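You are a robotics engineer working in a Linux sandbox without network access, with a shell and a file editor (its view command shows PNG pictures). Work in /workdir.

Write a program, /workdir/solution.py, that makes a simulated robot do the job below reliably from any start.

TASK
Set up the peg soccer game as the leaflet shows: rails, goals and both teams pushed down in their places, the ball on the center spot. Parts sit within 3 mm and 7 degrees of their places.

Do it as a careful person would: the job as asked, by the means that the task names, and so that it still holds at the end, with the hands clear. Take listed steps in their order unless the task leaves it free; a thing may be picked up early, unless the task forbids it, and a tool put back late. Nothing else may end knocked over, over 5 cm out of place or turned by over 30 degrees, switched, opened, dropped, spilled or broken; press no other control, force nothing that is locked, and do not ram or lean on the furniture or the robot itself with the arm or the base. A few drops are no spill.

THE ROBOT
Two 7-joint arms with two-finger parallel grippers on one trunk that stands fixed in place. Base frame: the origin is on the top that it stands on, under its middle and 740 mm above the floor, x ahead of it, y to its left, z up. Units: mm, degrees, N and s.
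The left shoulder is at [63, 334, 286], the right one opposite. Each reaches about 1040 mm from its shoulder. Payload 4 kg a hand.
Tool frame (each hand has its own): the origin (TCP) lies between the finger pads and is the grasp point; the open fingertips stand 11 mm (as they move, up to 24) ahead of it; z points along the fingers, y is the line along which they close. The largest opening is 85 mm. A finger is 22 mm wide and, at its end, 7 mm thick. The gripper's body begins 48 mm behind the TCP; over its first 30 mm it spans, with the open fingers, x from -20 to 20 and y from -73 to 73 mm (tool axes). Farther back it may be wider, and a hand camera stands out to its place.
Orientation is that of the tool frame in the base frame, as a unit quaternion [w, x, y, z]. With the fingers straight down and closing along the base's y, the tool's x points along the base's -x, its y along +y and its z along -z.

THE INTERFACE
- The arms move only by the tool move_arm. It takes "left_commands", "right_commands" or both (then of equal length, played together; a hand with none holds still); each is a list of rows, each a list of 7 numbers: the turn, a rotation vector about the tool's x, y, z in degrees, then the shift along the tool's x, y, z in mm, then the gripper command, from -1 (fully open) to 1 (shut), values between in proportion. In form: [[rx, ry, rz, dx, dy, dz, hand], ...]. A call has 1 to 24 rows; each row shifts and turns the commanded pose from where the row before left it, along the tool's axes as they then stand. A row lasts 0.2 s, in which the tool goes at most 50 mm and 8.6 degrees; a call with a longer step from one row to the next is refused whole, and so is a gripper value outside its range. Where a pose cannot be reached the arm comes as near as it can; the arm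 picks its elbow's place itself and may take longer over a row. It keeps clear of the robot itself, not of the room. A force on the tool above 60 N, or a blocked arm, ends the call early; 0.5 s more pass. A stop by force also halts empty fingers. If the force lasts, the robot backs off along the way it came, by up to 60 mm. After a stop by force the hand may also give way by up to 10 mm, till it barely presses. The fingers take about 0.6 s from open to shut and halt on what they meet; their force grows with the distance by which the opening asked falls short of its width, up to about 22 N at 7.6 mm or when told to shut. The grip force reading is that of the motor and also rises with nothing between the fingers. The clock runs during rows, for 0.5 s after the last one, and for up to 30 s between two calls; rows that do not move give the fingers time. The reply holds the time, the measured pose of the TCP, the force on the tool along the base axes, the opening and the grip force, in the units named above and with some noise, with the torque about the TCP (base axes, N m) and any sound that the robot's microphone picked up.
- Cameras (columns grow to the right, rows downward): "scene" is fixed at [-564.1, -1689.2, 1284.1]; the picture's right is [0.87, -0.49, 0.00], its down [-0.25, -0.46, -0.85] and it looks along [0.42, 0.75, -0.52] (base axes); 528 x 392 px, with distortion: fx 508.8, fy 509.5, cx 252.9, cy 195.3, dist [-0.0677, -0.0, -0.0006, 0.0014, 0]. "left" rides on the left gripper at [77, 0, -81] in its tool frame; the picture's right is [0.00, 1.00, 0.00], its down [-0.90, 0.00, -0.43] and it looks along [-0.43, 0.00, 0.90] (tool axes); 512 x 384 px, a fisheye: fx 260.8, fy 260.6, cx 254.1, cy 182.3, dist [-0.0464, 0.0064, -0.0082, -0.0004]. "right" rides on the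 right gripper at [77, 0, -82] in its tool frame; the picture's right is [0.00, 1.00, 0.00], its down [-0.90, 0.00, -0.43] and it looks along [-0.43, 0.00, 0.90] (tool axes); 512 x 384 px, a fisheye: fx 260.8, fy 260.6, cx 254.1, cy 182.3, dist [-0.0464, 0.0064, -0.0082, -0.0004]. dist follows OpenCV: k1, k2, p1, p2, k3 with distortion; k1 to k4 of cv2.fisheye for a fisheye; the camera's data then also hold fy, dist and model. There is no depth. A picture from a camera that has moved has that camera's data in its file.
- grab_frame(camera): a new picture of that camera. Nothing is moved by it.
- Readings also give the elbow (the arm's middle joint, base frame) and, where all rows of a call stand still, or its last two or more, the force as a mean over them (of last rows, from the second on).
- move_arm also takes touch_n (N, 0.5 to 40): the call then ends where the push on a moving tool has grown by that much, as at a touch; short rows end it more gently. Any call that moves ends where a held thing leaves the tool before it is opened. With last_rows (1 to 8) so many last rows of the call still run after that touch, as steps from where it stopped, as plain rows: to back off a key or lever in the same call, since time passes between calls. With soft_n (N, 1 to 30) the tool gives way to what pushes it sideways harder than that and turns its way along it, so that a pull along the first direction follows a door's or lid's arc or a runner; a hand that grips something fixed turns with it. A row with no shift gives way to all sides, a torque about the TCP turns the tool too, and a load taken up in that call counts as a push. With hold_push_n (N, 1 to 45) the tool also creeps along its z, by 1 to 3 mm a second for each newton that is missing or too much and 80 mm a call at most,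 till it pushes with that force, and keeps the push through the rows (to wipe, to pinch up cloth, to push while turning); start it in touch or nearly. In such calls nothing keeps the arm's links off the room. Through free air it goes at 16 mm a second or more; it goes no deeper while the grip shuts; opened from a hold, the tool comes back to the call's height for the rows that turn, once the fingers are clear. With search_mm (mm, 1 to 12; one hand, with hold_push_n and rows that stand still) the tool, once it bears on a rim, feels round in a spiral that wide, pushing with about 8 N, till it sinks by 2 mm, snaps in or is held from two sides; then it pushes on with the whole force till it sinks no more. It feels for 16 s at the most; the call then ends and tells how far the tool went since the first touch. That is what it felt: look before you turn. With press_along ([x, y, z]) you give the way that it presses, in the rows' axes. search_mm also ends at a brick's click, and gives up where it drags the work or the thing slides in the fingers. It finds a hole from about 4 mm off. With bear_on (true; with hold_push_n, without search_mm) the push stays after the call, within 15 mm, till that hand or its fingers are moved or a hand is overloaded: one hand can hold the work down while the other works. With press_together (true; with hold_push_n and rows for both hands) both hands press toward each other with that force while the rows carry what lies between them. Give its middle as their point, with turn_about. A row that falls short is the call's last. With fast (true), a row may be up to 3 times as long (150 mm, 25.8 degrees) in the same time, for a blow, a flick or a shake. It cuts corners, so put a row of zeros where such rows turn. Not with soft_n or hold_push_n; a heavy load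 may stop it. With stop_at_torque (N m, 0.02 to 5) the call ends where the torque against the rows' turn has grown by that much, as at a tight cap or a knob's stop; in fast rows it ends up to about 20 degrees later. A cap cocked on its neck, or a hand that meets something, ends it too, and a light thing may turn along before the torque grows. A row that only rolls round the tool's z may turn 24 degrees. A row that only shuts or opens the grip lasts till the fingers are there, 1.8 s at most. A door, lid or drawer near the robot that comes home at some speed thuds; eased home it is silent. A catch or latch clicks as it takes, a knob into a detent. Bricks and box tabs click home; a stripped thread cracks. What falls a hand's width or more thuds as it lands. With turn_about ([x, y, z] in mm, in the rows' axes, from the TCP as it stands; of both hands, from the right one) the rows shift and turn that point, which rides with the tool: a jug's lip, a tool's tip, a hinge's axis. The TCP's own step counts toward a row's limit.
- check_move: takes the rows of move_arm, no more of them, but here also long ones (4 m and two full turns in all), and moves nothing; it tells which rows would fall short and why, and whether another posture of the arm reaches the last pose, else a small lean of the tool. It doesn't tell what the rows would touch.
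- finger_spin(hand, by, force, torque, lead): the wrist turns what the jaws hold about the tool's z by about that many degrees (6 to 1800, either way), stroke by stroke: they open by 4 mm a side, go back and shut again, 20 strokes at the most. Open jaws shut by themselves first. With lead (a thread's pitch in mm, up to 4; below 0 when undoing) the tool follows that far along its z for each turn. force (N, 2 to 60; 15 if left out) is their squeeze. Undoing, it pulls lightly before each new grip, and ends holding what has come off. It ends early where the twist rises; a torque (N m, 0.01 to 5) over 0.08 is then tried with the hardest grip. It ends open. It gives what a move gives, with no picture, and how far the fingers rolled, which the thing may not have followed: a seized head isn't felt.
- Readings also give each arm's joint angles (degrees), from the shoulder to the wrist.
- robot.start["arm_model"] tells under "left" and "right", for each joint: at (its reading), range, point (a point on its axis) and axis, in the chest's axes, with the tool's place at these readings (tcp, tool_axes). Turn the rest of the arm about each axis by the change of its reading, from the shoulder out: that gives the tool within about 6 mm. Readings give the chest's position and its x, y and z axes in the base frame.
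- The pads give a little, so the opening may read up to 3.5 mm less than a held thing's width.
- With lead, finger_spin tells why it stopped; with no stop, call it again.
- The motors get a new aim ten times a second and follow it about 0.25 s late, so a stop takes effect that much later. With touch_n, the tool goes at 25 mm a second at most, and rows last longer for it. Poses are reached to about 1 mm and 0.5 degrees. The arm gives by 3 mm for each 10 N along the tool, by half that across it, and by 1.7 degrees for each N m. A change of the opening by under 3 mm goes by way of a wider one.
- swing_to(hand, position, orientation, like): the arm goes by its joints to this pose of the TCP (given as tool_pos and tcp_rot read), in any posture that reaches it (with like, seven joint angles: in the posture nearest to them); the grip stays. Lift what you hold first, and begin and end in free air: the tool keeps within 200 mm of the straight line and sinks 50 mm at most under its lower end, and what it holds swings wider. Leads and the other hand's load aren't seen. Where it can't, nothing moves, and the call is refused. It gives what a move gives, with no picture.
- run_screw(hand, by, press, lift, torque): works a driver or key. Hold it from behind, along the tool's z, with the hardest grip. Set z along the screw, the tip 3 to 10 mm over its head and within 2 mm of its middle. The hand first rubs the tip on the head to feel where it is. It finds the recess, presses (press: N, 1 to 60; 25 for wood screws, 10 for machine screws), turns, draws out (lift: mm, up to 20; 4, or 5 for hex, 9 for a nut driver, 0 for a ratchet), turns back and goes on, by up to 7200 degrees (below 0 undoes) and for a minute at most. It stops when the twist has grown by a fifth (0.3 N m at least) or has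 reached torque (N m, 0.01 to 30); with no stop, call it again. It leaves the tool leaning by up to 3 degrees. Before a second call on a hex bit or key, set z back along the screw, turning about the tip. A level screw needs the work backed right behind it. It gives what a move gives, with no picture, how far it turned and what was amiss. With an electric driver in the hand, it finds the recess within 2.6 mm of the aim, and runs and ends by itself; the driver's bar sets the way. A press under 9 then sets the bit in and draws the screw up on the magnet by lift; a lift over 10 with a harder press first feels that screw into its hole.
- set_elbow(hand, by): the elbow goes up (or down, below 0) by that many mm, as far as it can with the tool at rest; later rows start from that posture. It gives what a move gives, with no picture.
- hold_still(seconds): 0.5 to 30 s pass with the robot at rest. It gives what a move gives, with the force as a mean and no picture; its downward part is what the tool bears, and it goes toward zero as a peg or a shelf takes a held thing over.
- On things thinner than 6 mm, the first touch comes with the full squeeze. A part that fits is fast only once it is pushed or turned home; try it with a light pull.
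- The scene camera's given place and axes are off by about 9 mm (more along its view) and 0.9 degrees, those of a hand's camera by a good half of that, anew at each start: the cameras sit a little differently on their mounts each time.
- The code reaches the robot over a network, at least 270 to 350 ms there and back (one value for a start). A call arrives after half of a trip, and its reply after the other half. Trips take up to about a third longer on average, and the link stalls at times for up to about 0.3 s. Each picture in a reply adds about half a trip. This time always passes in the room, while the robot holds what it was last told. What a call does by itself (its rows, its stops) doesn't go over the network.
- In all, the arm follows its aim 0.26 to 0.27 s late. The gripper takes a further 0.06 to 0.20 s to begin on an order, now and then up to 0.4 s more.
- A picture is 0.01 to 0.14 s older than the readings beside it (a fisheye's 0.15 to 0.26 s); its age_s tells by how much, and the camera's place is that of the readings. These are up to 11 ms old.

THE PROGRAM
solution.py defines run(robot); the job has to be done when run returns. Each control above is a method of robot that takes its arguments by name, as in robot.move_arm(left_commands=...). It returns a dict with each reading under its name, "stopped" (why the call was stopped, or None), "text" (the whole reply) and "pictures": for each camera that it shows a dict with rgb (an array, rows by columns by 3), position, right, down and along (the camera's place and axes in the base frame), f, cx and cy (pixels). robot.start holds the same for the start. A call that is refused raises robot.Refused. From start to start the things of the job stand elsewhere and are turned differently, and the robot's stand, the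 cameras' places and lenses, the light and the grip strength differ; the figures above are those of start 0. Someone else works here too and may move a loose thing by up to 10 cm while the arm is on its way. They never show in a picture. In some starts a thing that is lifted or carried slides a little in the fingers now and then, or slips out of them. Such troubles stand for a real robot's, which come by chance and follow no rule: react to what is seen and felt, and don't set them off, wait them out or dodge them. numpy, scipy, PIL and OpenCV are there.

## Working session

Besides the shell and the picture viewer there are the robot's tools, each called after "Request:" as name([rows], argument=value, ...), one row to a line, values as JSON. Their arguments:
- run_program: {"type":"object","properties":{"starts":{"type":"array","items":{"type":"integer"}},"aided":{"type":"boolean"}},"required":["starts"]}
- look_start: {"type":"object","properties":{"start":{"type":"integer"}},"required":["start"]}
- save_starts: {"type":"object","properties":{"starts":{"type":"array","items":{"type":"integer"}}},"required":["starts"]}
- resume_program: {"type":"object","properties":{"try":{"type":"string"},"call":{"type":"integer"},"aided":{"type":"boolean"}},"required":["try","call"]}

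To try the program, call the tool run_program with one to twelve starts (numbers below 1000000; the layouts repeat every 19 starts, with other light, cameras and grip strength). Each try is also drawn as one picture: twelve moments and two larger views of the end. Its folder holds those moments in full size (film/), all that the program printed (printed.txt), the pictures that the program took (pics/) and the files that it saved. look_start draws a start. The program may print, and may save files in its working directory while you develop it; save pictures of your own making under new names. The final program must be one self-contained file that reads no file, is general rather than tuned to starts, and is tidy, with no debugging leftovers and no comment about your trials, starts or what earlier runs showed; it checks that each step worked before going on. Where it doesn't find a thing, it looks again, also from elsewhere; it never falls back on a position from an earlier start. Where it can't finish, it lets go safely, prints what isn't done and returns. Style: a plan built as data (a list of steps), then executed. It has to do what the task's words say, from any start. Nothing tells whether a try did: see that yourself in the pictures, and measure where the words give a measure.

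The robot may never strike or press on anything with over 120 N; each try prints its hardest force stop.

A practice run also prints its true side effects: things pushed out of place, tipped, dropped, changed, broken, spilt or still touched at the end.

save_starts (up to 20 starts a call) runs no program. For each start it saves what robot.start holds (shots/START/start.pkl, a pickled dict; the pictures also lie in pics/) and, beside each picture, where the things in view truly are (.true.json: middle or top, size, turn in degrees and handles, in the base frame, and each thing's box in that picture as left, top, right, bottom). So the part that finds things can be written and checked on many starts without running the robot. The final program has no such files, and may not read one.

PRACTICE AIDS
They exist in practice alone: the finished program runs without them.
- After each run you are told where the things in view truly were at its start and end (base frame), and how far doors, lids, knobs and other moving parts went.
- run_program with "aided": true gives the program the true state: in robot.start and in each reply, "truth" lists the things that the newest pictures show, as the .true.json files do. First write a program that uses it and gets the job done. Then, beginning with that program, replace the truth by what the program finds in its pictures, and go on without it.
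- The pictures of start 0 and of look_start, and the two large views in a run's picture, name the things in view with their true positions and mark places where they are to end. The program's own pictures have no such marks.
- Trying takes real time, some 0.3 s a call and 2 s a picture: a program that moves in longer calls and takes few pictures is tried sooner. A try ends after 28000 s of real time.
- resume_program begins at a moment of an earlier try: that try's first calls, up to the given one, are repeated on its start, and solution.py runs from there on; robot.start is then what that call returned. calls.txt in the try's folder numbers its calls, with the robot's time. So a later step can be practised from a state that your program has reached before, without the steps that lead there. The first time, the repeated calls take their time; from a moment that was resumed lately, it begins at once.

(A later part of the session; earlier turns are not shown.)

```bash
cd /workdir && cat src/d_arm.py src/e_room.py
```

```text
# ---------------------------------------------------------------- an arm

ROW_SHIFT, ROW_TURN, ROWS_PER_CALL = 45.0, 8.3, 24
ROLL_LIMIT = 163.0
SAFE_HEIGHT = 335.0
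LOW_THINGS = block((-2000, 2000), (-2000, 2000), (0, 58))


class Arm:
    """One arm: its readings, its commanded pose (aim), its camera, and the part it holds (in the tool frame).

    origin is the pose from which that part was taken; unsure means that the way it is held has yet to be measured."""

    def __init__(self, robot, name):
        self.robot, self.name = robot, name
        model = robot.start["arm_model"][name]
        self.base = np.array(model["point"][0][:2])
        self.shoulder = np.array([*self.base, robot.start["chest position"][2]])
        self.roll_sign = -np.sign(np.dot(model["axis"][6], model["tool_axes"][2]))
        self.note(robot.start)
        self.aim, self.doubt = self.pose, np.full(2, 2.0)
        self.command = -1.0
        self.gains = white_balance(robot.start["pictures"][name]["rgb"])
        self.mount = CAMERA_MOUNT
        self.held, self.held_width, self.origin, self.unsure = None, 0.0, None, False

    def note(self, reply):
        w, x, y, z = reply[self.name + "_tcp_rot"]
        self.pose = frame(reply[self.name + "_tool_pos"], Rotation.from_quat([x, y, z, w]).as_matrix())
        self.opening = reply[self.name + "_gripper_width"]
        self.force = np.array(reply.get(self.name + "_mean force", reply[self.name + "_force"]))
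        self.torque = np.array(reply[self.name + "_ft_torque"])
        self.joints = np.array(reply[self.name + "_joint angles"])
        self.elbow = np.array(reply[self.name + "_elbow"])

    def blocks(self):
        """The room that the arm takes, as the other arm has to see it."""
        wrist = carry(self.pose, (0, 0, -HAND_LENGTH))
        hand = hand_blocks(self.opening) + (self.held.blocks() if self.held else [])
        return [rod(self.shoulder, self.elbow, 55), rod(self.elbow, wrist, 50), *(item.at(self.pose) for item in hand)]

    def beads(self):
        beads = hand_beads(round(self.opening))
        return np.vstack([beads, self.held.beads()]) if self.held else beads

    def wrist_of(self, poses):
        return poses[..., :3, 3] - HAND_LENGTH * poses[..., :3, 2] - self.shoulder

    def roll_of(self, poses):
        """The hand's roll from the middle of the last joint's range."""
        across, along = poses[..., :3, 0], poses[..., :3, 2]
        upright = across[..., :2] + along[..., :2] * across[..., 2:] / (1.001 - along[..., 2:])
        return wrap(bearing(upright) - bearing(self.wrist_of(poses)))

    def strain(self, poses):
        """0 for an easy pose, rising to 1 at the edge of the arm's reach; more beyond it."""
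        poses = np.asarray(poses)
        wrist = self.wrist_of(poses)
        length, out = norm(wrist), norm(wrist[:, :2])
        cosine = (FOREARM ** 2 + length ** 2 - UPPER_ARM ** 2) / (2 * FOREARM * length)
        slope = np.arctan2(wrist[:, 2], out) - np.arccos(np.clip(cosine, -1, 1))
        forearm = np.c_[unit(wrist[:, :2]) * np.cos(slope)[:, None], np.sin(slope)]
        bend = angle_between(forearm, poses[:, :3, 2])
        roll = np.abs(self.roll_of(poses))
        return np.max([np.zeros(len(poses)), (length - 620) / 95, (330 - length) / 72, (260 - out) / 80,
                       (bend - 90) / 20, (roll - ROLL_LIMIT + 35) / 35], 0)

    def rows_through(self, poses, shift_per_row=np.inf, turn_per_row=np.inf):
        path = [self.aim]
        for goal in poses:
            start, step = path[-1], inverse(path[-1]) @ goal
            count = int(max(norm(step[:3, 3]) / shift_per_row, norm(turn_of(step)) / turn_per_row)) + 1
            path += [blend(start, goal, (k + 1) / count) for k in range(count)]
        steps = [inverse(a) @ b for a, b in zip(path, path[1:])]
        return path, [[*map(float, turn_of(s)), *map(float, s[:3, 3]), self.command] for s in steps]

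    def can_follow(self, poses):
        if len(poses) > ROWS_PER_CALL:
            poses = [poses[k] for k in np.linspace(0, len(poses) - 4, ROWS_PER_CALL - 3).round().astype(int)] + poses[-3:]
        try:
            reply = self.robot.check_move(**{self.name + "_commands": self.rows_through(poses)[1]})
        except self.robot.Refused:
            return False
        return "fall short" not in reply["text"]

    def move(self, poses, pace=ROW_SHIFT, rest=0, touch=None):
        """Goes through the poses. Gives the reason if the robot stopped early, else None."""
        path, rows = self.rows_through(poses, pace, min(ROW_TURN, 1 + pace / 2))
        path += path[-1:] * rest
        rows += [[0.0] * 6 + [self.command]] * rest
        options = {} if touch is None else {"touch_n": float(touch)}
        size = int(np.ceil(len(rows) / np.ceil(len(rows) / ROWS_PER_CALL)))
        for first in range(0, len(rows), size):
            try:
                reply = self.robot.move_arm(**{self.name + "_commands": rows[first:first + size]}, **options)
            except self.robot.Refused as refusal:
                return str(refusal)
            self.note(reply)
            stopped = self.track_aim(path[first:first + size + 1], reply)
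            if self.held and self.opening < self.held_width - 4.5:
                kind, self.held = self.held.kind, None
                points = np.array(path)[:first + size + 1, :3, 3]
                earlier = points[max(norm(points - self.pose[:3, 3]).argmin() - 4, 0)]
                self.fingers(self.held_width + 16)
                raise Lost(kind, earlier)
            if stopped:
                return stopped
        return None

    def track_aim(self, path, reply):
        """Keeps the estimate of the commanded pose, about which the real one wanders a little."""
        if reply["stopped"] and "row's line" in reply["stopped"]:
            fine = [blend(a, b, share) for a, b in zip(path, path[1:]) for share in np.linspace(0, 1, 11)]
            self.aim = min(fine, key=lambda pose: norm(pose[:3, 3] - self.pose[:3, 3]))
            return reply["stopped"]
        length = norm(path[-1][:3, 3] - path[0][:3, 3])
        error = inverse(path[-1]) @ self.pose
        if reply["stopped"] or norm(error[:3, 3]) > 12 + length / 50 or norm(turn_of(error)) > 3:
            self.aim, self.doubt = self.pose, np.ones(2)
            return reply["stopped"] or "it fell short"
        self.aim = path[-1]
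        if norm(self.force) < 2.5 and not np.allclose(path[0], path[-1]):
            noise = 0.6 if norm(path[-1][:3, 3] - path[max(len(path) - 6, 0)][:3, 3]) < 25 else 3.0
            self.doubt = self.doubt + (0.02 + (length / 130) ** 2, 0.02)
            gains = self.doubt / (self.doubt + noise)
            self.aim = self.aim @ shift(*(gains[0] * error[:3, 3])) @ turn(*(gains[1] * turn_of(error)))
            self.doubt = self.doubt * (1 - gains)
        return None

    def rub(self, poses, force):
        """Goes slowly through the poses while pressing down, sinking as far as it can."""
        rows = self.rows_through(poses, 1.5, 0.8)[1][:ROWS_PER_CALL]
        down = [float(value) for value in -UP @ self.aim[:3, :3]]
        self.note(self.robot.move_arm(**{self.name + "_commands": rows}, hold_push_n=float(force), press_along=down))
        self.aim, self.doubt = self.pose, np.ones(2)

    def go(self, poses, pace=ROW_SHIFT, rest=0, touch=None):
        stopped = self.move(poses, pace, rest, touch)
        if stopped:
            raise Trouble(f"the {self.name} arm did not arrive: {stopped}")

    def set_opening(self, opening):
        self.command = float(np.clip(1 - 2 * opening / FULL_OPENING, -1, 1))

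    def fingers(self, opening):
        self.set_opening(opening)
        self.move([self.aim], rest=1)

    def lift(self, height, pace=15.0):
        self.go([shift(z=height) @ self.aim], pace, rest=2)

    def back_off(self, distance):
        self.go([backed_off(self.aim, distance)], 15, rest=2)

    def picture(self):
        picture = self.robot.grab_frame(camera=self.name)["pictures"][self.name]
        return View(picture, self.gains, self.pose, self.mount, self.opening, self.name)

    def crossing(self, start, goal, height, bow):
        """Poses from start to goal that pass at the given height, with the wrist circling the base.

        bow pulls the middle of the way toward the base (or pushes it out), in mm."""
        heading, lean = zip(heading_and_lean(start), heading_and_lean(goal))
        wrist = self.wrist_of(np.array([start, goal]))
        out, around = norm(wrist[:, :2]), bearing(wrist)
        by_joints = self.roll_sign * (self.joints[6] + self.joints[4] * np.cos(np.radians(self.joints[5])))
        roll = by_joints + wrap(heading[0] - around[0] - by_joints), wrap(heading[1] - around[1])
        levels = max(height, start[2, 3]), max(height, goal[2, 3])
        length = max(np.hypot(out[1] - out[0], out.max() * np.radians(around[1] - around[0])), 2 * abs(bow))
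        twist = np.hypot(roll[1] - roll[0] + around[1] - around[0], norm(lean[1] - lean[0]))
        count = int(max(np.hypot(length, levels[1] - levels[0]) / (ROW_SHIFT - 8), twist / (ROW_TURN - 0.5))) + 1
        poses = []
        for share in np.linspace(0, 1, count + 1):
            def between(pair):
                return pair[0] + share * (pair[1] - pair[0])

            pose = hand_pose((0, 0, 0), between(around) + between(roll), between(lean))
            radius = between(out) - bow * np.sin(np.pi * share)
            pose[:3, 3] = self.shoulder + carry(turn(z=between(around)), (radius, 0, 0)) + HAND_LENGTH * pose[:3, 2]
            pose[2, 3] = between(levels)
            poses.append(pose)
        return poses + [goal]

    def route(self, goal, then, blocks):
        """The lowest clear way to the goal from which the hand can go on through then; None if there is none."""
        beads = self.beads()
        least = min(3.0, gaps([self.aim, goal], beads, blocks).min() - 1)
        ways = product((14, 5), (100, 125, 150, 190, 250, SAFE_HEIGHT, 390), (0, 50, 110, -60))
        lowest = min(self.aim[2, 3], goal[2, 3])
        for wanted, height, bow in sorted(ways, key=lambda way: max(way[1], lowest) + abs(way[2]) - 30 * way[0]):
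            poses = self.crossing(self.aim, goal, height, bow)
            if gaps(poses[:-1], beads, blocks + [LOW_THINGS]).min() < wanted:
                continue
            dense = np.array(self.rows_through(poses, 16)[0])
            if (self.strain(dense).max() < max(1.15, self.strain([self.aim])[0] + 0.05)
                    and gaps(dense, beads, blocks).min() >= least):
                if self.can_follow([*poses, *then]):
                    return poses
                if not self.can_follow([*self.crossing(self.aim, goal, SAFE_HEIGHT, 0), *then]):
                    break
        return None

    def step_out(self, blocks):
        """If the hand is not free to rise, takes it sideways to where it is; tells whether it has moved."""
        beads, home = self.beads(), bearing(self.base - self.aim[:2, 3])
        least = min(3.0, gaps([self.aim], beads, blocks)[0] - 1)
        for length, angle in [(0, 0), *product((50, 100, 150), (0, 45, -45, 90, -90, 135, -135))]:
            aside = shift(*carry(turn(z=home + angle), (length, 0, 0))) @ self.aim
            way = [aside, shift(z=max(SAFE_HEIGHT - aside[2, 3], 0)) @ aside]
            if gaps(self.rows_through(way, 12)[0], beads, blocks).min() >= least and self.can_follow(way):
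                if length:
                    self.go([aside], 20, rest=1)
                return length > 0
        return False


# ---------------------------------------------------------------- what is known about the table

UNSEEN_LEAFLET = [block((0, 330), (-290, 290), (-200, 0)).at(shift(-30) @ SHEET)]
OTHER_KIT = [block((-350, 500), (beyond, 2000), (0, top)) for beyond, top in ((84, 25), (110, 90), (220, 275))]


class Room:
    """The boards, the leaflet and the parts, as last seen."""

    def __init__(self, bases):
        self.fixtures = MAST + [rod((*base, 0), (*base, 290), 48) for base in bases]
        self.pitch = Board("pitch", board_shape(100, 150, PITCH_TOP), PITCH_MARKS, PITCH_SLOTS)
        self.rack = Board("rack", board_shape(120, 64.8, BOARD_TOP), RACK_MARKS, RACK_SLOTS)
        self.stand = Board("team stand", board_shape(150, 45, BOARD_TOP), STAND_MARKS, STAND_SLOTS)
        self.leaflet = None
        self.parts = []

    def boards(self):
        return [board.block() for board in (self.pitch, self.rack, self.stand) if board.pose is not None]

    def blocks(self, without=()):
        """Everything that stands on the table, with wide margins for what has not been seen yet."""
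        blocks = self.fixtures + self.boards()
        blocks += [item for part in self.parts if part not in without for item in part.blocks()]
        if self.pitch.pose is None:
            return blocks + [block((0, 2000), (-2000, 2000), (0, 280))]
        pitch = frame(self.pitch.pose[:3, 3])
        leaflet = pitch @ shift(165) if self.leaflet is None else self.leaflet
        blocks += [item.at(leaflet) for item in (UNSEEN_LEAFLET if self.leaflet is None else LEAFLET_BLOCKS) + WALL_BLOCKS]
        rack = pitch @ shift(y=250) if self.rack.pose is None else frame(self.rack.pose[:3, 3])
        return blocks + [item.at(rack) for item in OTHER_KIT]

    def loose(self, kind):
        return [part for part in self.parts if part.kind is kind and not part.placed]

    def lacks(self, kind):
        return sum(part.kind is kind for part in self.parts) < kind.count

    def move_board(self, board, pose):
        for part in self.parts:
            if part.board is board:
                part.pose = pose @ inverse(board.pose) @ part.pose
        board.pose = pose

    def fit_board(self, board, views, start, freedom, blocks=()):
        inside = [part for part in self.parts if part.board is board]
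        if board is self.pitch:
            blocks = [*blocks, *(item for part in self.parts for item in part.blocks())]
            match = partial(match_pitch, blocks=blocks)
        else:
            pieces = [(carry(inverse(board.pose) @ part.pose, points), colours)
                      for part in inside for points, colours in part.kind.shape.pieces]
            others = [item for part in self.parts if part not in inside for item in part.blocks()]
            match = Shape(board.shape.pieces + pieces, []).matcher([*blocks, *others])
        fit = refine(match, views, start, freedom)
        trace("board", board.name, fit.pose[:2, 3], bearing(fit.pose[:3, 0]), fit.share, fit.hits)
        return fit

    def update_board(self, board, views, blocks=(), freedom=(sliding, (2, 2, 1.5))):
        """Fits the board's pose to the views, searching for it if it has been moved; tells whether that worked."""
        fit = self.fit_board(board, views, board.pose, freedom, blocks)
        if fit.share < 0.65:
            yaws = bearing(board.pose[:3, 0]) + np.arange(-45, 46, 3)
            start = search(views, board.marks, board.pose[:2, 3], 140, yaws, 3.0)[1]
            moved = self.fit_board(board, views, start, ON_TABLE, blocks)
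            if moved.share > max(fit.share + 0.1, 0.55) and moved.hits > fit.hits:
                fit = moved
        if fit.share < 0.45 or fit.hits < 40:
            return False
        self.move_board(board, fit.pose)
        return True

    def update_boards(self, views, point):
        """Brings the poses of the boards near the point up to date."""
        for board in (self.pitch, self.rack, self.stand):
            if board.block().distance(point) < 80:
                self.update_board(board, views)

    def find_rack(self, views):
        self.parts = [part for part in self.parts if part.board is not self.rack]
        score, self.rack.pose = search(views, RACK_MARKS + LONG_RAIL_MARKS, self.pitch.pose[:2, 3], 420, range(0, 360, 4))
        self.parts += [Part(kind, self.rack.pose @ place, self.rack) for kind in RACK_SLOTS for place in RACK_SLOTS[kind]]
        return score > 0.5 and self.update_board(self.rack, views_of(views, self.rack.pose[:3, 3]), (), ON_TABLE)

    def find_stand(self, views):
        self.parts = [part for part in self.parts if part.board is not self.stand]
        score, self.stand.pose = search(views, STAND_MARKS, self.pitch.pose[:2, 3], 420, range(0, 180, 4))
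        if score < 0.5 or not self.update_board(self.stand, views_of(views, self.stand.pose[:3, 3]), (), ON_TABLE):
            return False
        for place in STAND_SLOTS[GOAL]:
            goal = Part(GOAL, self.stand.pose @ place, self.stand)
            fit = refine(GOAL_SHAPE.matcher(self.boards()), views_of(views, goal.middle), goal.pose,
                         (sliding, (1, 1, 1)), (3, 2.5))
            if fit.share > 0.42:
                self.parts.append(goal)
        return len(self.loose(GOAL)) == GOAL.count

    def find_small_parts(self, views, centre, reach):
        """Replaces what is known of the loose players and the ball near the centre by what the views show."""
        self.parts = [part for part in self.parts if part.placed or not part.kind.round
                      or np.abs(part.middle[:2] - centre[:2]).max() > reach - 10 or not views_of(views, part.middle)]
        for part in find_small_parts(views, centre, reach, self.boards(), self.blocks()):
            trace("found", part.kind.name, part.middle, angle_between(part.pose[:3, 2], UP), part.support)
            self.parts.append(part)
        for kind in SMALL_PARTS:
            ranked = sorted((part for part in self.parts if part.kind is kind), key=lambda part: -part.support)
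            surplus = ranked[kind.count:]
            self.parts = [part for part in self.parts if part not in surplus or part.support > 0.65]

    def lines(self):
        """Thin blocks along the boards' edges and the rack's long slots, which could pass for a rail's edges."""
        lines = [block((-100, 100), (y - 3, y + 3), (BOARD_TOP, BOARD_TOP)).at(self.rack.pose) for y in (-51, -17)]
        for item, way, z in product(self.boards(), ((1, 0), (-1, 0), (0, 1), (0, -1)), (-1, 1)):
            side = np.array([*way, z])
            lines.append(Block(item.pose @ shift(*side * item.half), item.half * (side == 0)))
        return lines

    def find_fallen(self, kind, views, start, reach):
        """Finds a rail or a goal within reach of a pose; it may also have dropped into one of its slots."""
        point = carry(start, kind.shape.middle)
        self.update_boards(views, point)
        slots = [Part(kind, board.pose @ place, None if board is self.pitch else board)
                 for board in (self.pitch, self.rack, self.stand) for place in board.slots.get(kind, ())]
        slots = [slot for slot in slots if norm(slot.middle - point) < reach + 40
                 and not any(part.stands_at(slot.pose) for part in self.parts)]
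        known = [item for part in self.parts for item in part.blocks()] + self.fixtures + self.lines()
        views = [view.without(known) for view in views]
        starts = [start, *search_fallen(kind, views, point, reach, self.boards())]
        fit = fit_fallen(kind, views, starts, self.boards(), [slot.pose for slot in slots])
        trace("fallen", kind.name, carry(fit.pose, kind.shape.middle), fit.pose[:3, 0], fit.pose[:3, 2], fit.share, fit.hits)
        part = Part(kind, fit.pose)
        part = next((slot for slot in slots if part.stands_at(slot.pose)), part)
        part.support = fit.share
        return part

    def on_table(self, point):
        """Whether the point is well inside the table's edges."""
        return point[0] > 100 and point[1] > self.pitch.pose[1, 3] - 340

    def free_spots(self):
        """Upright poses on the table round the pitch, well away from everything and from the table's edge."""
        spots = [self.pitch.pose @ shift(x, y) for x in range(-230, 231, 23) for y in range(-335, 141, 25)]
        points = np.array([spot[:3, 3] + 12 * UP for spot in spots])
        room = np.min([item.distance(points) for item in self.blocks()], 0)
        merit = np.minimum(room, 70) - norm(points - self.pitch.pose[:3, 3]) / 10
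        chosen = []
        for k in np.argsort(-merit):
            if room[k] > 35 and all(norm(points[k] - points[other]) > 45 for other in chosen):
                chosen.append(k)
        return [spots[k] for k in chosen[:14]]
```

```bash
cd /workdir && cat src/f_cell.py
```

```text
# ---------------------------------------------------------------- moving about and looking

SURVEY_SPOTS = [(0, 255), (-210, 60), (-200, -240), (-20, -300), (190, -310)]
FURTHER_SPOTS = [(120, 0), (-130, -120), (130, -190), (-150, 190), (280, -280), (-130, -340), (-270, -130), (170, 240)]


class Cell:
    """Both arms in the room."""

    def __init__(self, robot):
        self.robot = robot
        self.arms = [Arm(robot, "left"), Arm(robot, "right")]
        self.room = Room([arm.base for arm in self.arms])
        self.active = None

    def other(self, arm):
        return self.arms[1 - self.arms.index(arm)]

    def free_arms(self):
        return [arm for arm in self.arms if not arm.held]

    def obstacles(self, arm, without=()):
        """What the arm has to avoid once the other one has made way, which it does unless it holds a part."""
        other = self.other(arm)
        busy = other.blocks() if other.held else [rod(other.shoulder, other.shoulder + 450 * UP, 60)]
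        return [TABLE] + self.room.blocks(without) + busy

    def travel(self, arm, goal, rest=3, then=()):
        """Takes the hand to the goal, if it can go on from there through then."""
        other = self.other(arm)
        if self.active is not arm and not other.held:
            self.active = other
            self.park(other)
        self.active = arm
        blocks = [TABLE] + self.room.blocks() + other.blocks()
        poses = arm.route(goal, then, blocks) or (arm.step_out(blocks) and arm.route(goal, then, blocks))
        if not poses:
            raise NoWay(f"the {arm.name} hand finds no clear way")
        if poses[-2][2, 3] > goal[2, 3] + 5:
            arm.go(poses[:-1], rest=1)
            arm.go([goal], 20, rest=rest)
        else:
            arm.go(poses, rest=rest)

    def park(self, arm):
        heading = np.sign(arm.base[1]) * 58
        spot = carry(flat(*arm.base, heading), (370, 0, SAFE_HEIGHT))
        if norm(arm.aim[:3, 3] - spot) > 30:
            self.travel(arm, hand_pose(spot, heading + np.clip(arm.roll_of(arm.aim), -90, 90)), rest=0)

    def first_reachable(self, choices, purpose):
        """Goes to the cheapest choice (cost, arm, pose, further poses, ...) that can be reached; gives it."""
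        tried = []
        for choice in sorted(choices, key=lambda choice: choice[0]):
            _, arm, pose, then = choice[:4]
            if any(arm is a and norm(turn_of(inverse(p) @ pose)) < 18 for a, p in tried):
                continue
            try:
                self.travel(arm, pose, then=then)
                return choice
            except NoWay:
                trace("no way", arm.name, pose[:3, 3], heading_and_lean(pose))
                tried.append((arm, pose))
                if len(tried) == 12:
                    break
        raise NoWay(f"no hand can get there {purpose}")

    def effort(self, arm, poses):
        """A cost for taking the arm to each pose; infinite where it cannot be held."""
        strain = arm.strain(poses)
        rolling = np.abs(arm.roll_of(poses) - arm.roll_of(arm.aim)) / 300
        return np.where((strain < 1) & (poses[:, 2, 2] < -0.45), 2 * strain ** 2 + rolling, np.inf)

    def look(self, point, distance, heading=None, tilt=0.0, arms=None):
        """Takes a picture of the point, as nearly from the given side and as steeply as the arms can."""
        poses, costs = [], []
        for turned, tilted, scale in product(range(0, 360, 15), (0, -15, 15, 30), (1, 1.3, 1.7)):
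            pose = hand_pose((0, 0, 0), turned + (heading or 0)) @ turn(y=-tilt - tilted)
            pose[:3, 3] = point - carry(pose @ CAMERA_MOUNT, distance * scale * unit((0, -0.16, 1)))
            poses.append(pose)
            costs.append(abs(tilted) / 20 + 3 * (scale - 1) + (heading is not None) * abs(wrap(turned)) / 35)
        poses, choices = np.array(poses), []
        for arm in arms or self.free_arms():
            total = costs + self.effort(arm, poses) + (arm is not self.active) * 1.0
            able = np.isfinite(total)
            clear = gaps(poses[able], arm.beads(), self.obstacles(arm) + [LOW_THINGS]) > 20
            choices += [(cost, arm, pose, ()) for cost, pose in zip(total[able][clear], poses[able][clear])]
        return self.first_reachable(choices, "to look")[1].picture()

    def look_round(self, point, distance, count=2, tilt=0.0):
        """Pictures of the point from different sides."""
        views = [self.look(point, distance, None, tilt)]
        for angle in (100, -100, 180)[:count - 1]:
            with suppress(NoWay):
                views.append(self.look(point, distance, bearing(views[0].eye - point) + angle, tilt))
        return views

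    def find_pitch(self):
        """Finds the pitch roughly, in the first pictures or else in further ones."""
        pictures = self.robot.start["pictures"]
        views = [View(pictures["scene"], white_balance(pictures["scene"]["rgb"]))]
        views += [View(pictures[arm.name], arm.gains, arm.pose) for arm in self.arms]
        for arm in self.arms:
            arm.go([shift(z=max(0, SAFE_HEIGHT - arm.aim[2, 3])) @ arm.aim])
        for y in (0, -350, 350, None):
            score, pose = search(views, PITCH_MARKS, (400, 0), 600, range(0, 360, 10), 8.0)
            if score > 0.2:
                self.room.pitch.pose = pose
                return
            if y is not None:
                views = [self.look(np.array([340, y, 0]), 450, 180)]
        raise Trouble("the pitch is not to be found")

    def calibrate(self, arm):
        """Finds where the arm's camera sits, and with it where the pitch is; gives the views."""
        pitch = self.room.pitch
        views = [self.look(carry(pitch.pose, (20, 0, 0)), 390, 180, 0, [arm])]
        score, pose = search(views, PITCH_MARKS, pitch.pose[:2, 3], 150, range(0, 360, 3), 3.0)
        if score < 0.6:
            raise Trouble(f"the {arm.name} camera does not show the pitch")
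        arm.mount, pitch.pose, _ = calibrate(views, arm.mount, pose)
        centre = carry(pitch.pose, (0, 0, PITCH_TOP))
        around, side = bearing(centre[:2] - arm.base), np.sign(arm.roll_of(arm.aim))
        for roll, tilt in ((120, 22), (20, -12), (-70, 15), (-130, -8)):
            views.append(self.look(centre, 230, around + side * roll, tilt, [arm]))
            arm.mount, pitch.pose, share = calibrate(views, arm.mount, pitch.pose)
        trace("calibrated", arm.name, pitch.pose[:2, 3], bearing(pitch.pose[:3, 0]), share)
        if share < 0.6:
            raise Trouble(f"the {arm.name} camera's views of the pitch do not agree")
        return views

    def read_leaflet(self, views):
        for distance, heading in ((210, 180), (170, 150), (260, 210)):
            fit = find_leaflet(views, self.room.pitch.pose)
            trace("leaflet", fit.pose[:2, 3], bearing(fit.pose[:3, 0]), fit.share)
            found = fit.share > 0.5
            self.room.leaflet = fit.pose if found else None
            point = carry(fit.pose, on_diagram(0, 0)) if found else self.room.pitch.pose[:3, 3] + (190, 0, 40)
            views.append(self.look(point, distance if found else distance + 120, heading))
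            line_up = found and read_line_up(views[-1:], fit.pose)
            if line_up:
                return line_up
        raise Trouble("the leaflet cannot be read")

    def look_at_spots(self, spots, distance):
        views = []
        for spot in spots:
            with suppress(NoWay):
                views.append(self.look(carry(self.room.pitch.pose, (*spot, 0)), distance))
        return views

    def survey(self):
        """Finds everything; gives the line-up that the leaflet shows."""
        room = self.room
        self.find_pitch()
        far, near = sorted(self.arms, key=lambda arm: -norm(arm.aim[:2, 3] - room.pitch.pose[:2, 3]))
        views = persist(self.calibrate, near) + persist(self.calibrate, far)
        line_up = self.read_leaflet(views)
        for spots, distance in ((SURVEY_SPOTS, 300), (FURTHER_SPOTS, 240)):
            views += self.look_at_spots(spots, distance)
            boards = room.find_rack(views) & room.find_stand(views)
            room.find_small_parts(views, carry(room.pitch.pose, (0, -80, 0)), 420)
            if boards and not any(map(room.lacks, SMALL_PARTS)):
                break
        if not boards:
            raise Trouble("the rails and goals are not to be found")
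        return line_up

    def find_again(self, point, reach=150):
        """Looks afresh at the small parts round a point."""
        point = np.array([point[0], point[1], 10.0])
        self.room.find_small_parts(self.look_round(point, 1.4 * reach + 60, 3), point, reach)

    def find_fallen(self, kind, point, reach=160):
        """Looks for a rail or a goal near the point; tells whether it is there."""
        point = np.array([point[0], point[1], 20.0])
        views = self.look_round(point, 1.2 * reach + 90, 4, 10)
        part = self.room.find_fallen(kind, views, shift(*point), reach)
        if part.support > 0.35:
            nearer = self.look_round(part.middle, 150 + 0.3 * kind.shape.size[0], 4, 15)
            part = self.room.find_fallen(kind, nearer, part.pose, 40)
            views += nearer
        if part.support < 0.58:
            return False
        self.room.parts.append(part)
        self.room.find_small_parts(views, part.middle, reach)
        return True

    def find_anywhere(self, kind):
        """Looks all over the table for parts of this kind."""
        pitch = self.room.pitch.pose
        if kind.round:
            views = self.look_at_spots([(0, 0)] + SURVEY_SPOTS + FURTHER_SPOTS, 280)
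            self.room.find_small_parts(views, carry(pitch, (0, -80, 0)), 440)
        else:
            any(self.find_fallen(kind, carry(pitch, (x, y, 0))) for x, y in ((0, 0), (0, 230), (-200, 50), (0, -230)))

    def check_board(self, board, view, blocks=()):
        """Brings a board's pose up to date, from further off if need be; tells whether it is where it was."""
        before = board.pose
        if self.room.update_board(board, [view], blocks):
            return norm(board.pose[:2, 3] - before[:2, 3]) < 6
        if not self.room.update_board(board, self.look_round(board.pose[:3, 3], 330)):
            raise Trouble(f"the {board.name} is not to be found")
        return False


def persist(action, *arguments, tries=2):
    """Does something, and again if it did not work."""
    for left in reversed(range(tries)):
        try:
            return action(*arguments)
        except Trouble as trouble:
            trace("trouble:", trouble)
            if not left:
                raise
```

```bash
cd /workdir && cat src/g_handle.py
```

```text
# ---------------------------------------------------------------- handling parts

ABOVE_PART, ABOVE_PLACE = 48.0, 12.0


def between_pads(grip, pose):
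    """What becomes of a part's pose in the tool frame when the pads close on it in about this grip."""
    across = grip.pose[1, :3]
    point = carry(inverse(pose), PAD_POINT)
    contact = carry(pose, point - across * carry(grip.pose, point)[1])
    return shift(contact[0], 0, contact[2]) @ swing(pose[:3, :3] @ across, (0, 1, 0)) @ shift(*-contact) @ pose


def slid(pose, x):
    """A held part's pose after shifts and turns about the middle of the pads, along the tool's axes."""
    return about(PAD_POINT)(np.eye(4), x) @ pose


class Guesses:
    """Where a part's place may truly be, as shifts and turns from where it was seen; tries narrow them down."""

    def __init__(self, kind):
        random = np.random.default_rng(0)
        spread = (0.7, 0.45, 0.25) if not kind.round else (0.7, 0.7, 0.0)
        self.kind = kind
        self.samples = random.normal(size=(1500, 3)) * spread * random.choice((1, 1, 2.5), (1500, 1))
        self.samples[0] = 0
        self.weights = np.ones(len(self.samples))

    def chance(self, offset):
        error = self.samples - offset
        across = np.abs(error[:, 1]) + max(self.kind.feet) * np.radians(np.abs(error[:, 2]))
        return 1 / (1 + np.hypot(error[:, 0] / self.kind.play[0], across / self.kind.play[1]) ** 6)

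    def rule_out(self, offset):
        self.weights *= 1 - 0.9 * self.chance(offset)

    def best(self):
        if self.weights.min() == 1:
            return self.samples[0]
        return max(self.samples[:400], key=lambda offset: self.weights @ self.chance(offset))


class Handler(Cell):
    """Picks parts up and puts them down."""

    def ways_to_hold(self, arm, tools, blocks, width, opening):
        """(cost, tool pose) for each of the tool poses at which the hand has room to come down and to grip."""
        costs = self.effort(arm, tools)
        tools, costs = tools[np.isfinite(costs)], costs[np.isfinite(costs)]
        beads, floors = hand_beads(round(opening)), [TABLE] + self.room.boards()
        others = [item for item in blocks if not any(np.array_equal(item.pose, floor.pose) for floor in floors)]
        room = np.minimum(gaps(tools, beads, floors, 9.0) + 3, gaps(tools, beads, others, 12.0))
        room = np.minimum(room, gaps(tools, hand_beads(round(width)), floors, 9.0) + 4)
        tools, costs, room = tools[room > 3.5], costs[room > 3.5], room[room > 3.5]
        for height in (16, 32, ABOVE_PART):
            room = np.minimum(room, gaps(backed_off(tools, height), beads, blocks, 12.0))
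        costs = costs + 40 / np.maximum(room, 0.1) ** 2
        return sorted(zip(costs[room > 3.5], tools[room > 3.5]), key=lambda way: way[0])

    def ways_to_put(self, arm, held, width, targets, blocks):
        """(cost, tool pose) for the ways to put a part that is held like this down at one of the targets."""
        tools = np.array([pose @ spin for pose in targets for spin in held.kind.spins]) @ inverse(held.pose)
        return self.ways_to_hold(arm, tools, blocks, width, width + 10)

    def grasps(self, part, targets=None, most=np.inf):
        """The ways to take a part; with targets, so that it can be put down at one of them."""
        kind, choices = part.kind, []
        pose = part.pose
        if kind.round and not part.upright:
            pose = pose @ turn(z=bearing(UP @ pose[:3, :3]))
        poses = np.array([pose @ spin for spin in kind.spins] + [pose @ turn(z=90), pose @ turn(z=-90)] * kind.round)
        for arm in self.free_arms():
            blocks = self.obstacles(arm, [part])
            for grip in sorted(kind.grips, key=lambda grip: grip.cost):
                if grip.cost > most or sum(choice[0] < grip.cost + 0.5 for choice in choices if choice[1] is arm) > 12:
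                    break
                takes = self.ways_to_hold(arm, poses @ inverse(grip.pose), blocks, grip.width, grip.opening)
                puts = [(0, None)]
                if takes and targets:
                    puts = self.ways_to_put(arm, Part(kind, grip.pose), grip.width, targets, blocks)
                if puts:
                    cost = grip.cost + puts[0][0] + (arm is not self.active) * 0.6
                    choices += [(cost + more, arm, backed_off(tool, ABOVE_PART), [tool], grip) for more, tool in takes]
        return [choice for choice in choices if choice[0] < most]

    def refit(self, part, view):
        """Measures a resting part again from near by; tells whether it is still there, as far as the view shows."""
        if part.board is not None:
            return self.check_board(part.board, view)
        match = part.kind.shape.matcher(self.room.blocks([part]))
        if match(view, part.pose, 2.5).tried < 22:
            return True
        fit = refine(match, [view], part.pose, (sliding, (5, 5, 5) if part.kind.round else (0.4, 0.4, 0.3)))
        trace("refit", part.kind.name, fit.pose[:3, 3], fit.pose[:3, 3] - part.pose[:3, 3], fit.share, fit.hits)
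        if fit.share < 0.4:
            return False
        part.pose = fit.pose
        return True

    def grip(self, arm, kind, grip, pose):
        """Shuts the fingers on a part at this pose; opens them and backs off if it is not there."""
        arm.fingers(0)
        trace("closed", arm.opening, arm.force, (inverse(pose @ inverse(grip.pose)) @ arm.pose)[:3, 3])
        if abs(arm.opening - grip.width + 1) > 3:
            arm.fingers(grip.opening)
            arm.back_off(ABOVE_PART)
            raise Moved(f"the fingers did not close on the {kind.name}")
        arm.held, arm.held_width = Part(kind, between_pads(grip, inverse(arm.pose) @ pose)), grip.width

    def pick(self, part, choices):
        """Takes the part by one of the choices, looking at it on the way down; gives the arm."""
        kind = part.kind
        _, arm, _, (tool,), grip = self.first_reachable(choices, f"to take the {kind.name}")
        trace("pick", kind.name, arm.name, tool[:3, 3], heading_and_lean(tool), grip.cost, grip.width)
        part.pose = tool @ grip.pose
        arm.fingers(grip.opening)
        if not self.refit(part, arm.picture()):
            raise Moved(f"the {kind.name} is not where it was")
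        tool = part.pose @ inverse(grip.pose)
        arm.go([backed_off(tool, ABOVE_PART)], 10, rest=1)
        if arm.move([tool], 5, rest=2, touch=5):
            arm.back_off(ABOVE_PART)
            raise Moved(f"the fingers met something beside the {kind.name}")
        if part.board is None:
            if not self.refit(part, arm.picture()):
                arm.back_off(ABOVE_PART)
                raise Moved(f"the {kind.name} is not between the fingers")
            arm.go([part.pose @ inverse(grip.pose)], 10, rest=1)
        self.grip(arm, kind, grip, part.pose)
        self.room.parts.remove(part)
        arm.origin, arm.unsure = part.pose, kind in (LONG_RAIL, END_RAIL)
        for height, pace in ((14, 4), (ABOVE_PART, 15)):
            arm.go([shift(z=height) @ arm.aim], pace, rest=3)
            if arm.force[2] < -1.3:
                arm.move([part.pose @ inverse(arm.held.pose)], 3, touch=6)
                self.let_go(arm)
                self.room.parts.append(part)
                raise Moved(f"something heavier came up with the {kind.name}")
        return arm

    def hand_overs(self, giver, target):
        """The ways to pass the held part on: (cost, giver, its pose, (), the other hand's grip and its pose to that)."""
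        held, taker = giver.held, self.other(giver)
        hand = hand_blocks(giver.held_width + 16)
        blocks = [TABLE, LOW_THINGS] + self.room.blocks()
        pairs = []
        for grip, spin in product(held.kind.grips, held.kind.spins):
            relative = held.pose @ spin @ inverse(grip.pose)
            coming = [relative @ shift(z=-back) for back in (0, 20, 45)]
            room = gaps(coming, hand_beads(round(grip.width + 24)), hand, 25.0).min()
            if room > 8 and relative[2, 2] > -0.35:
                fits = self.ways_to_put(taker, Part(held.kind, grip.pose), grip.width, [target], self.room.blocks())
                pairs.append((grip.cost + 40 / room + (fits[0][0] if fits else 20), grip, relative))
        choices = []
        for cost, grip, relative in sorted(pairs, key=lambda pair: pair[0])[:6]:
            level = swing(relative[:3, 2] + UP, -UP)
            apart = bearing(level[:3, :3] @ (UP - relative[:3, 2]))
            across = bearing(taker.base - giver.base)
            poses = np.array([shift(*spot, 0) @ shift(z=z) @ turn(z=across - apart + yaw) @ level
                              for spot in self.meeting_spots() for z in (130, 180) for yaw in range(-60, 61, 20)])
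            costs = cost + self.effort(giver, poses) + self.effort(taker, poses @ relative) + poses[:, 2, 3] / 60
            room = np.minimum(gaps(poses, giver.beads(), blocks), gaps(poses @ relative, hand_beads(30), blocks))
            choices += [(total, giver, pose, (), grip, relative)
                        for total, pose, clear in zip(costs, poses, room > 15) if clear and np.isfinite(total)]
        return choices

    def meeting_spots(self):
        """Where the hands may meet: over the pitch, or nearer to the middle between the arms."""
        x, y = self.room.pitch.pose[:2, 3]
        return [(x - 25, y), (x - 25, y / 2), (x - 25, 0), (x + 25, y / 2)]

    def hand_over(self, giver, target):
        """Passes the held rail or goal to the other hand, if possible in a grip that suits the target; gives that hand."""
        held, taker = giver.held, self.other(giver)
        choices = self.hand_overs(giver, target)
        for _ in range(5):
            choice = self.first_reachable(choices, f"to pass the {held.kind.name} on")
            grip, relative = choice[4:]
            try:
                self.travel(taker, giver.pose @ relative @ shift(z=-45), then=[giver.pose @ relative])
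                break
            except NoWay:
                trace("taker has no way", heading_and_lean(giver.pose), heading_and_lean(giver.pose @ relative))
                choices = [other for other in choices if norm(turn_of(inverse(other[2]) @ choice[2])) > 10
                           or norm(other[2][:3, 3] - choice[2][:3, 3]) > 60]
        else:
            raise NoWay(f"the hands cannot meet to pass the {held.kind.name} on")
        trace("hand over", giver.name, giver.pose[:3, 3], heading_and_lean(giver.pose), grip.cost, grip.width)
        taker.fingers(min(grip.width + 24, FULL_OPENING))
        views = [arm.picture().seen_from(giver.pose) for arm in (giver, taker)]
        fit = self.fit_held(giver, views, (5, 1, 5, 6, 6, 2), relative @ grip.pose)
        trace("  seen", fit.share, fit.hits, (inverse(relative @ grip.pose) @ fit.pose)[:3, 3], turn_of(inverse(relative @ grip.pose) @ fit.pose))
        if fit.share < 0.5:
            self.show(giver)
            raise Trouble(f"the {held.kind.name} was not held as it was thought to be")
        pose = giver.pose @ fit.pose
        tool = pose @ inverse(grip.pose)
        taker.go([tool @ shift(z=-45)], 10, rest=1)
        if taker.move([tool], 5, rest=2, touch=4):
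            taker.go([taker.aim @ shift(z=-45)], 10)
            raise Trouble(f"the fingers met the {held.kind.name} too early")
        self.grip(taker, held.kind, grip, pose)
        taker.origin, taker.unsure, giver.held = giver.origin, True, None
        giver.fingers(giver.held_width + 16)
        giver.go([giver.aim @ shift(z=-60)], 10, rest=1)
        self.active = giver
        taker.fingers(0)
        return taker

    def finger_on(self, point, force, way=np.eye(4), without=()):
        """Presses on the point with shut fingers, which have room to go on along the way; gives the arm."""
        tilts = np.repeat((0, -20, 20, -35, 35), 12)
        tools = np.array([hand_pose(point, 30 * k) @ turn(y=tilt) @ shift(z=-fingertip(0) - abs(tilt) / 5)
                          for k, tilt in enumerate(tilts)])
        choices = []
        for arm in self.free_arms():
            costs = self.effort(arm, tools) + self.effort(arm, way @ tools) + np.abs(tilts) / 10
            moves = [shift(z=2) @ blend(np.eye(4), way, share) for share in np.linspace(0, 1, 9)]
            moves += [shift(z=z) @ end for z in (20, ABOVE_PART) for end in (np.eye(4), way)]
            room = np.min([gaps(move @ tools, hand_beads(0), self.obstacles(arm, without), 12.0) for move in moves], 0)
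            choices += [(cost + 40 / clear ** 2, arm, shift(z=ABOVE_PART) @ tool, [tool, way @ tool])
                        for cost, clear, tool in zip(costs, room, tools) if clear > 3 and np.isfinite(cost)]
        _, arm, _, (tool, _) = self.first_reachable(choices, "to touch the part")
        arm.fingers(0)
        arm.move([shift(z=14) @ tool], 5, touch=force)
        arm.move([shift(z=-10) @ tool], 1.2, touch=force)
        trace("finger on", arm.name, (arm.pose[:3, 3] - tool[:3, 3]), arm.force)
        return arm

    def press(self, part, force):
        """Pushes on the top of a part in its place; tells whether it is all the way down."""
        arm = self.finger_on(carry(part.pose, (0, 0, part.kind.shape.size[2])), force, without=[part])
        gap = gaps([arm.pose], arm.beads(), part.blocks())[0]
        trace("pressed", gap)
        arm.lift(ABOVE_PART)
        return gap < 1.5

    def drag(self, part):
        """Slides a fallen part with a fingertip to where it can be gripped; gives it as it should then lie, or None."""
        beads, blocks = part.beads() + (0, 0, 2.5, 0), self.room.blocks([part])
        least = min(gaps([np.eye(4)], beads, blocks)[0], 1.0) - 0.8
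        along = bearing(part.pose[:3, 2 if part.kind.round else 0])
        for length, angle in product((25, 50, 80, 120), (0, 180, 90, -90, 45, -45, 135, -135, 8, -8, 172, -172)):
            step = carry(turn(z=along + angle), (length, 0, 0))
            if gaps([shift(*share * step) for share in np.linspace(0, 1, 12)], beads, blocks).min() < least:
                continue
            there = Part(part.kind, shift(*step) @ part.pose)
            self.room.parts.remove(part)
            choices = self.room.on_table(there.middle) and self.grasps(there)
            self.room.parts.append(part)
            if choices:
                with suppress(NoWay):
                    arm = self.finger_on(part.core + part.kind.width / 2 * UP, 3, shift(*1.15 * step), [part])
                    trace("drag", part.kind.name, step)
                    arm.move([shift(z=-1.2) @ arm.aim, shift(*1.15 * step - 1.2 * UP) @ arm.aim], 4, rest=1)
                    trace("  dragged", arm.force)
                    arm.lift(ABOVE_PART)
                    return there
        return None

    def fit_held(self, arm, views, sizes, start=None):
        """Fits the held part's pose to views that are given in the tool frame."""
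        held = arm.held
        start = held.pose if start is None else start
        fingers = finger_blocks(arm.opening + 1)
        matchers = {True: held.kind.shape.matcher(held=True), False: held.kind.shape.matcher(fingers)}
        return refine(lambda view, *rest: matchers[view.camera == arm.name](view, *rest), views, start, (slid, sizes))

    def has_slid(self, arm, view):
        """Whether the hand's own picture disagrees with how the part is thought to lie in it."""
        held = arm.held
        fit = self.fit_held(arm, [view.seen_from(view.tool)], (0.3, 0.3, 0.3, 0.2, 0.5, 0.2))
        moved = norm(carry(fit.pose, held.kind.shape.points) - carry(held.pose, held.kind.shape.points)).max()
        trace("own view", fit.share, fit.hits, moved, (inverse(held.pose) @ fit.pose)[:3, 3])
        return fit.share < 0.6 or moved > 1.5

    def show(self, arm):
        """Holds the part before the other hand's camera and measures how it lies in the fingers."""
        held, other = arm.held, self.other(arm)
        angle = 45 if held.kind.round else 15
        choices = []
        for (k, spot), middle, side in product(enumerate(self.meeting_spots()), (0, 180), (-1, 1)):
            poses = np.array([hand_pose((*spot, 165), middle + side * turned) for turned in (angle, -angle)])
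            cost = self.effort(arm, poses) @ (1, 0.5) + k
            choices += [(cost, arm, poses[0], poses[1:])] * int(np.isfinite(cost))
        turned = self.first_reachable(choices, "to show the part")[3]
        views = [arm.picture().seen_from(arm.pose)]
        point = carry(arm.pose, held.middle)
        distance = max(190, 150 + 0.3 * held.kind.shape.size[0])
        views.append(self.look(point, distance, np.sign(other.base[1]) * 90, 35, [other]).seen_from(arm.pose))
        arm.go(turned, rest=3)
        views.append(other.picture().seen_from(arm.pose))
        loose = 6, 0.3, 6, 0.3, 10, 0.3
        fit = self.fit_held(arm, views, loose)
        if fit.share < 0.7:
            starts = [slid(held.pose, (x, 0, z, 0, tilt, 0)) for x, z, tilt in product((-7, 0, 7), (0, 7), (-16, -6, 6, 16))]
            fit = max([fit] + [self.fit_held(arm, views, loose, start) for start in starts], key=lambda f: f.share)
        step = inverse(held.pose) @ fit.pose
        trace("shown", fit.share, fit.hits, step[:3, 3], turn_of(step))
        self.active = other
        self.park(other)
        if fit.share < 0.45:
            raise Trouble(f"it is not clear how the {held.kind.name} lies in the fingers")
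        held.pose, arm.unsure = fit.pose, False

    def bring(self, arm, targets, height):
        """Carries the held part to this height over one of the targets; gives that target, suitably spun."""
        held = arm.held
        ways = self.ways_to_put(arm, held, arm.held_width, targets, self.obstacles(arm))
        choices = [(cost, arm, shift(z=height) @ tool, [tool]) for cost, tool in ways]
        return self.first_reachable(choices, f"to put the {held.kind.name} down")[3][0] @ held.pose

    def height_over(self, arm, target):
        """How high the held part's higher foot is over its place."""
        feet = [(x, 0, 0) for x in arm.held.kind.feet]
        return carry(inverse(target) @ arm.pose @ arm.held.pose, feet)[:, 2].max()

    def push_in(self, arm, target, tool):
        """Pushes the held part on down, giving way sideways, until it sinks no more; gives its height."""
        height, stuck = self.height_over(arm, target), 0
        for _ in range(8):
            tool = shift(*np.clip(arm.force * (1, 1, 0) / 10, -0.7, 0.7)) @ tool
            arm.move([shift(z=min(height, 0) - 3 - stuck) @ tool], 1.0, touch=5 + 3 * stuck)
            before, height = height, self.height_over(arm, target)
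            trace("  push", height, arm.force @ target[:3, :3], arm.torque @ target[:3, :3])
            stuck = stuck + 1 if before - height < 0.5 else 0
            if height < 1.5 or stuck > (height < arm.held.kind.depth - 3.5):
                break
        return height

    def work_in(self, arm, target):
        """Works a part that has entered but sticks to and fro, ever further, under a light push."""
        for size, force in ((1.2, 4), (2.0, 6), (2.8, 8), (2.8, 12)):
            if self.height_over(arm, target) < 1.5:
                break
            steps = np.array([(1, 0, 0), (-1, 0, 0), (0, 0, 0), (0, 1, 0), (0, -1, 0), (0, 0, 0.5), (0, 0, -0.5), (0, 0, 0)])
            arm.rub([target @ flat(*size * step) @ inverse(target) @ arm.aim for step in steps], force)
            trace("  worked", self.height_over(arm, target), arm.force @ target[:3, :3], (inverse(target) @ arm.pose @ arm.held.pose)[:3, 3])

    def feel_in(self, arm, target, guesses, tries):
        """Lowers the part with light touches, at the likeliest spots in turn; tells whether it has gone in."""
        kind = arm.held.kind
        for _ in range(tries):
            tool = target @ flat(*guesses.best()) @ inverse(arm.held.pose)
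            arm.go([shift(z=kind.depth + 3) @ tool], 5, rest=2)
            lag = np.clip((arm.pose[:3, 3] - arm.aim[:3, 3]) * (1, 1, 0), -1, 1)
            tool = shift(*-0.5 * lag) @ tool
            arm.move([shift(z=kind.depth + 2) @ tool, shift(z=-2.5) @ tool], 1.3, touch=4)
            height = self.height_over(arm, target)
            reached = inverse(target) @ arm.pose @ arm.held.pose
            trace("touch", height, reached[:2, 3], bearing(reached[:3, 0]), arm.force @ target[:3, :3], arm.torque @ target[:3, :3])
            if height < kind.depth - 1.5:
                height = self.push_in(arm, target, tool)
            if height < kind.depth - 3.5:
                self.work_in(arm, target)
                return True
            arm.go([shift(z=max(kind.depth + 3 - height, 0) + 1) @ arm.aim], 5)
            if height > kind.depth + 2:
                return False
            guesses.rule_out(np.array([*reached[:2, 3], bearing(reached[:3, 0])]))
        return False

    def let_go(self, arm):
        """Opens the fingers a little and rises; gives the part as it was left."""
        part = Part(arm.held.kind, arm.pose @ arm.held.pose)
        if arm.force[2] > 3:
            arm.go([shift(z=(arm.force[2] - 2) / 4) @ arm.aim], 1.5)
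        arm.held = None
        arm.fingers(arm.held_width + 10)
        arm.go([shift(z=20) @ arm.aim], 6)
        arm.lift(ABOVE_PART - 10)
        return part

    def lower(self, arm, target):
        """Sets the held part down on what is under it."""
        tool = target @ inverse(arm.held.pose)
        arm.go([shift(z=7) @ tool], 5, rest=2)
        arm.move([shift(z=-4) @ tool], 0.6, touch=1.5)
        trace("lowered", self.height_over(arm, target), arm.force)

    def set_down(self, arm, spots):
        """Puts the held part down on one of the spots."""
        target = self.bring(arm, spots, ABOVE_PLACE)
        if self.has_slid(arm, arm.picture()):
            with suppress(Trouble):
                self.show(arm)
            target = self.bring(arm, spots, ABOVE_PLACE)
        self.lower(arm, target)
        part = self.let_go(arm)
        part.pose = frame((*part.pose[:2, 3], target[2, 3]), target[:3, :3])
        part.set_aside = True
        self.room.parts.append(part)

    def put_back(self, arm):
        """Lowers the held part till it touches, if possible where it came from, and lets go."""
        with suppress(NoWay):
            self.bring(arm, [arm.origin], 2 * ABOVE_PLACE)
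        arm.move([shift(z=-arm.aim[2, 3]) @ arm.aim], 3, touch=3)
        self.let_go(arm)

    def seat(self, arm, place):
        """Puts the held part into its place, which is given in the pitch's frame."""
        kind, pitch, shown = arm.held.kind, self.room.pitch, arm.unsure
        if shown:
            self.show(arm)
        guesses = Guesses(kind)
        for _ in range(6):
            spun = inverse(pitch.pose) @ self.bring(arm, [pitch.pose @ place], kind.depth + ABOVE_PLACE)
            view = arm.picture()
            if not self.check_board(pitch, view, [item.at(arm.pose) for item in arm.held.blocks()]):
                continue
            if self.has_slid(arm, view) and not shown:
                self.show(arm)
                shown = True
                continue
            if kind is BALL:
                return self.lower(arm, pitch.pose @ spun)
            if self.feel_in(arm, pitch.pose @ spun, guesses, 6):
                return
            arm.lift(ABOVE_PLACE)
            self.show(arm)
            shown, guesses = True, Guesses(kind)
        raise Trouble(f"the {kind.name} does not go into its place")
```

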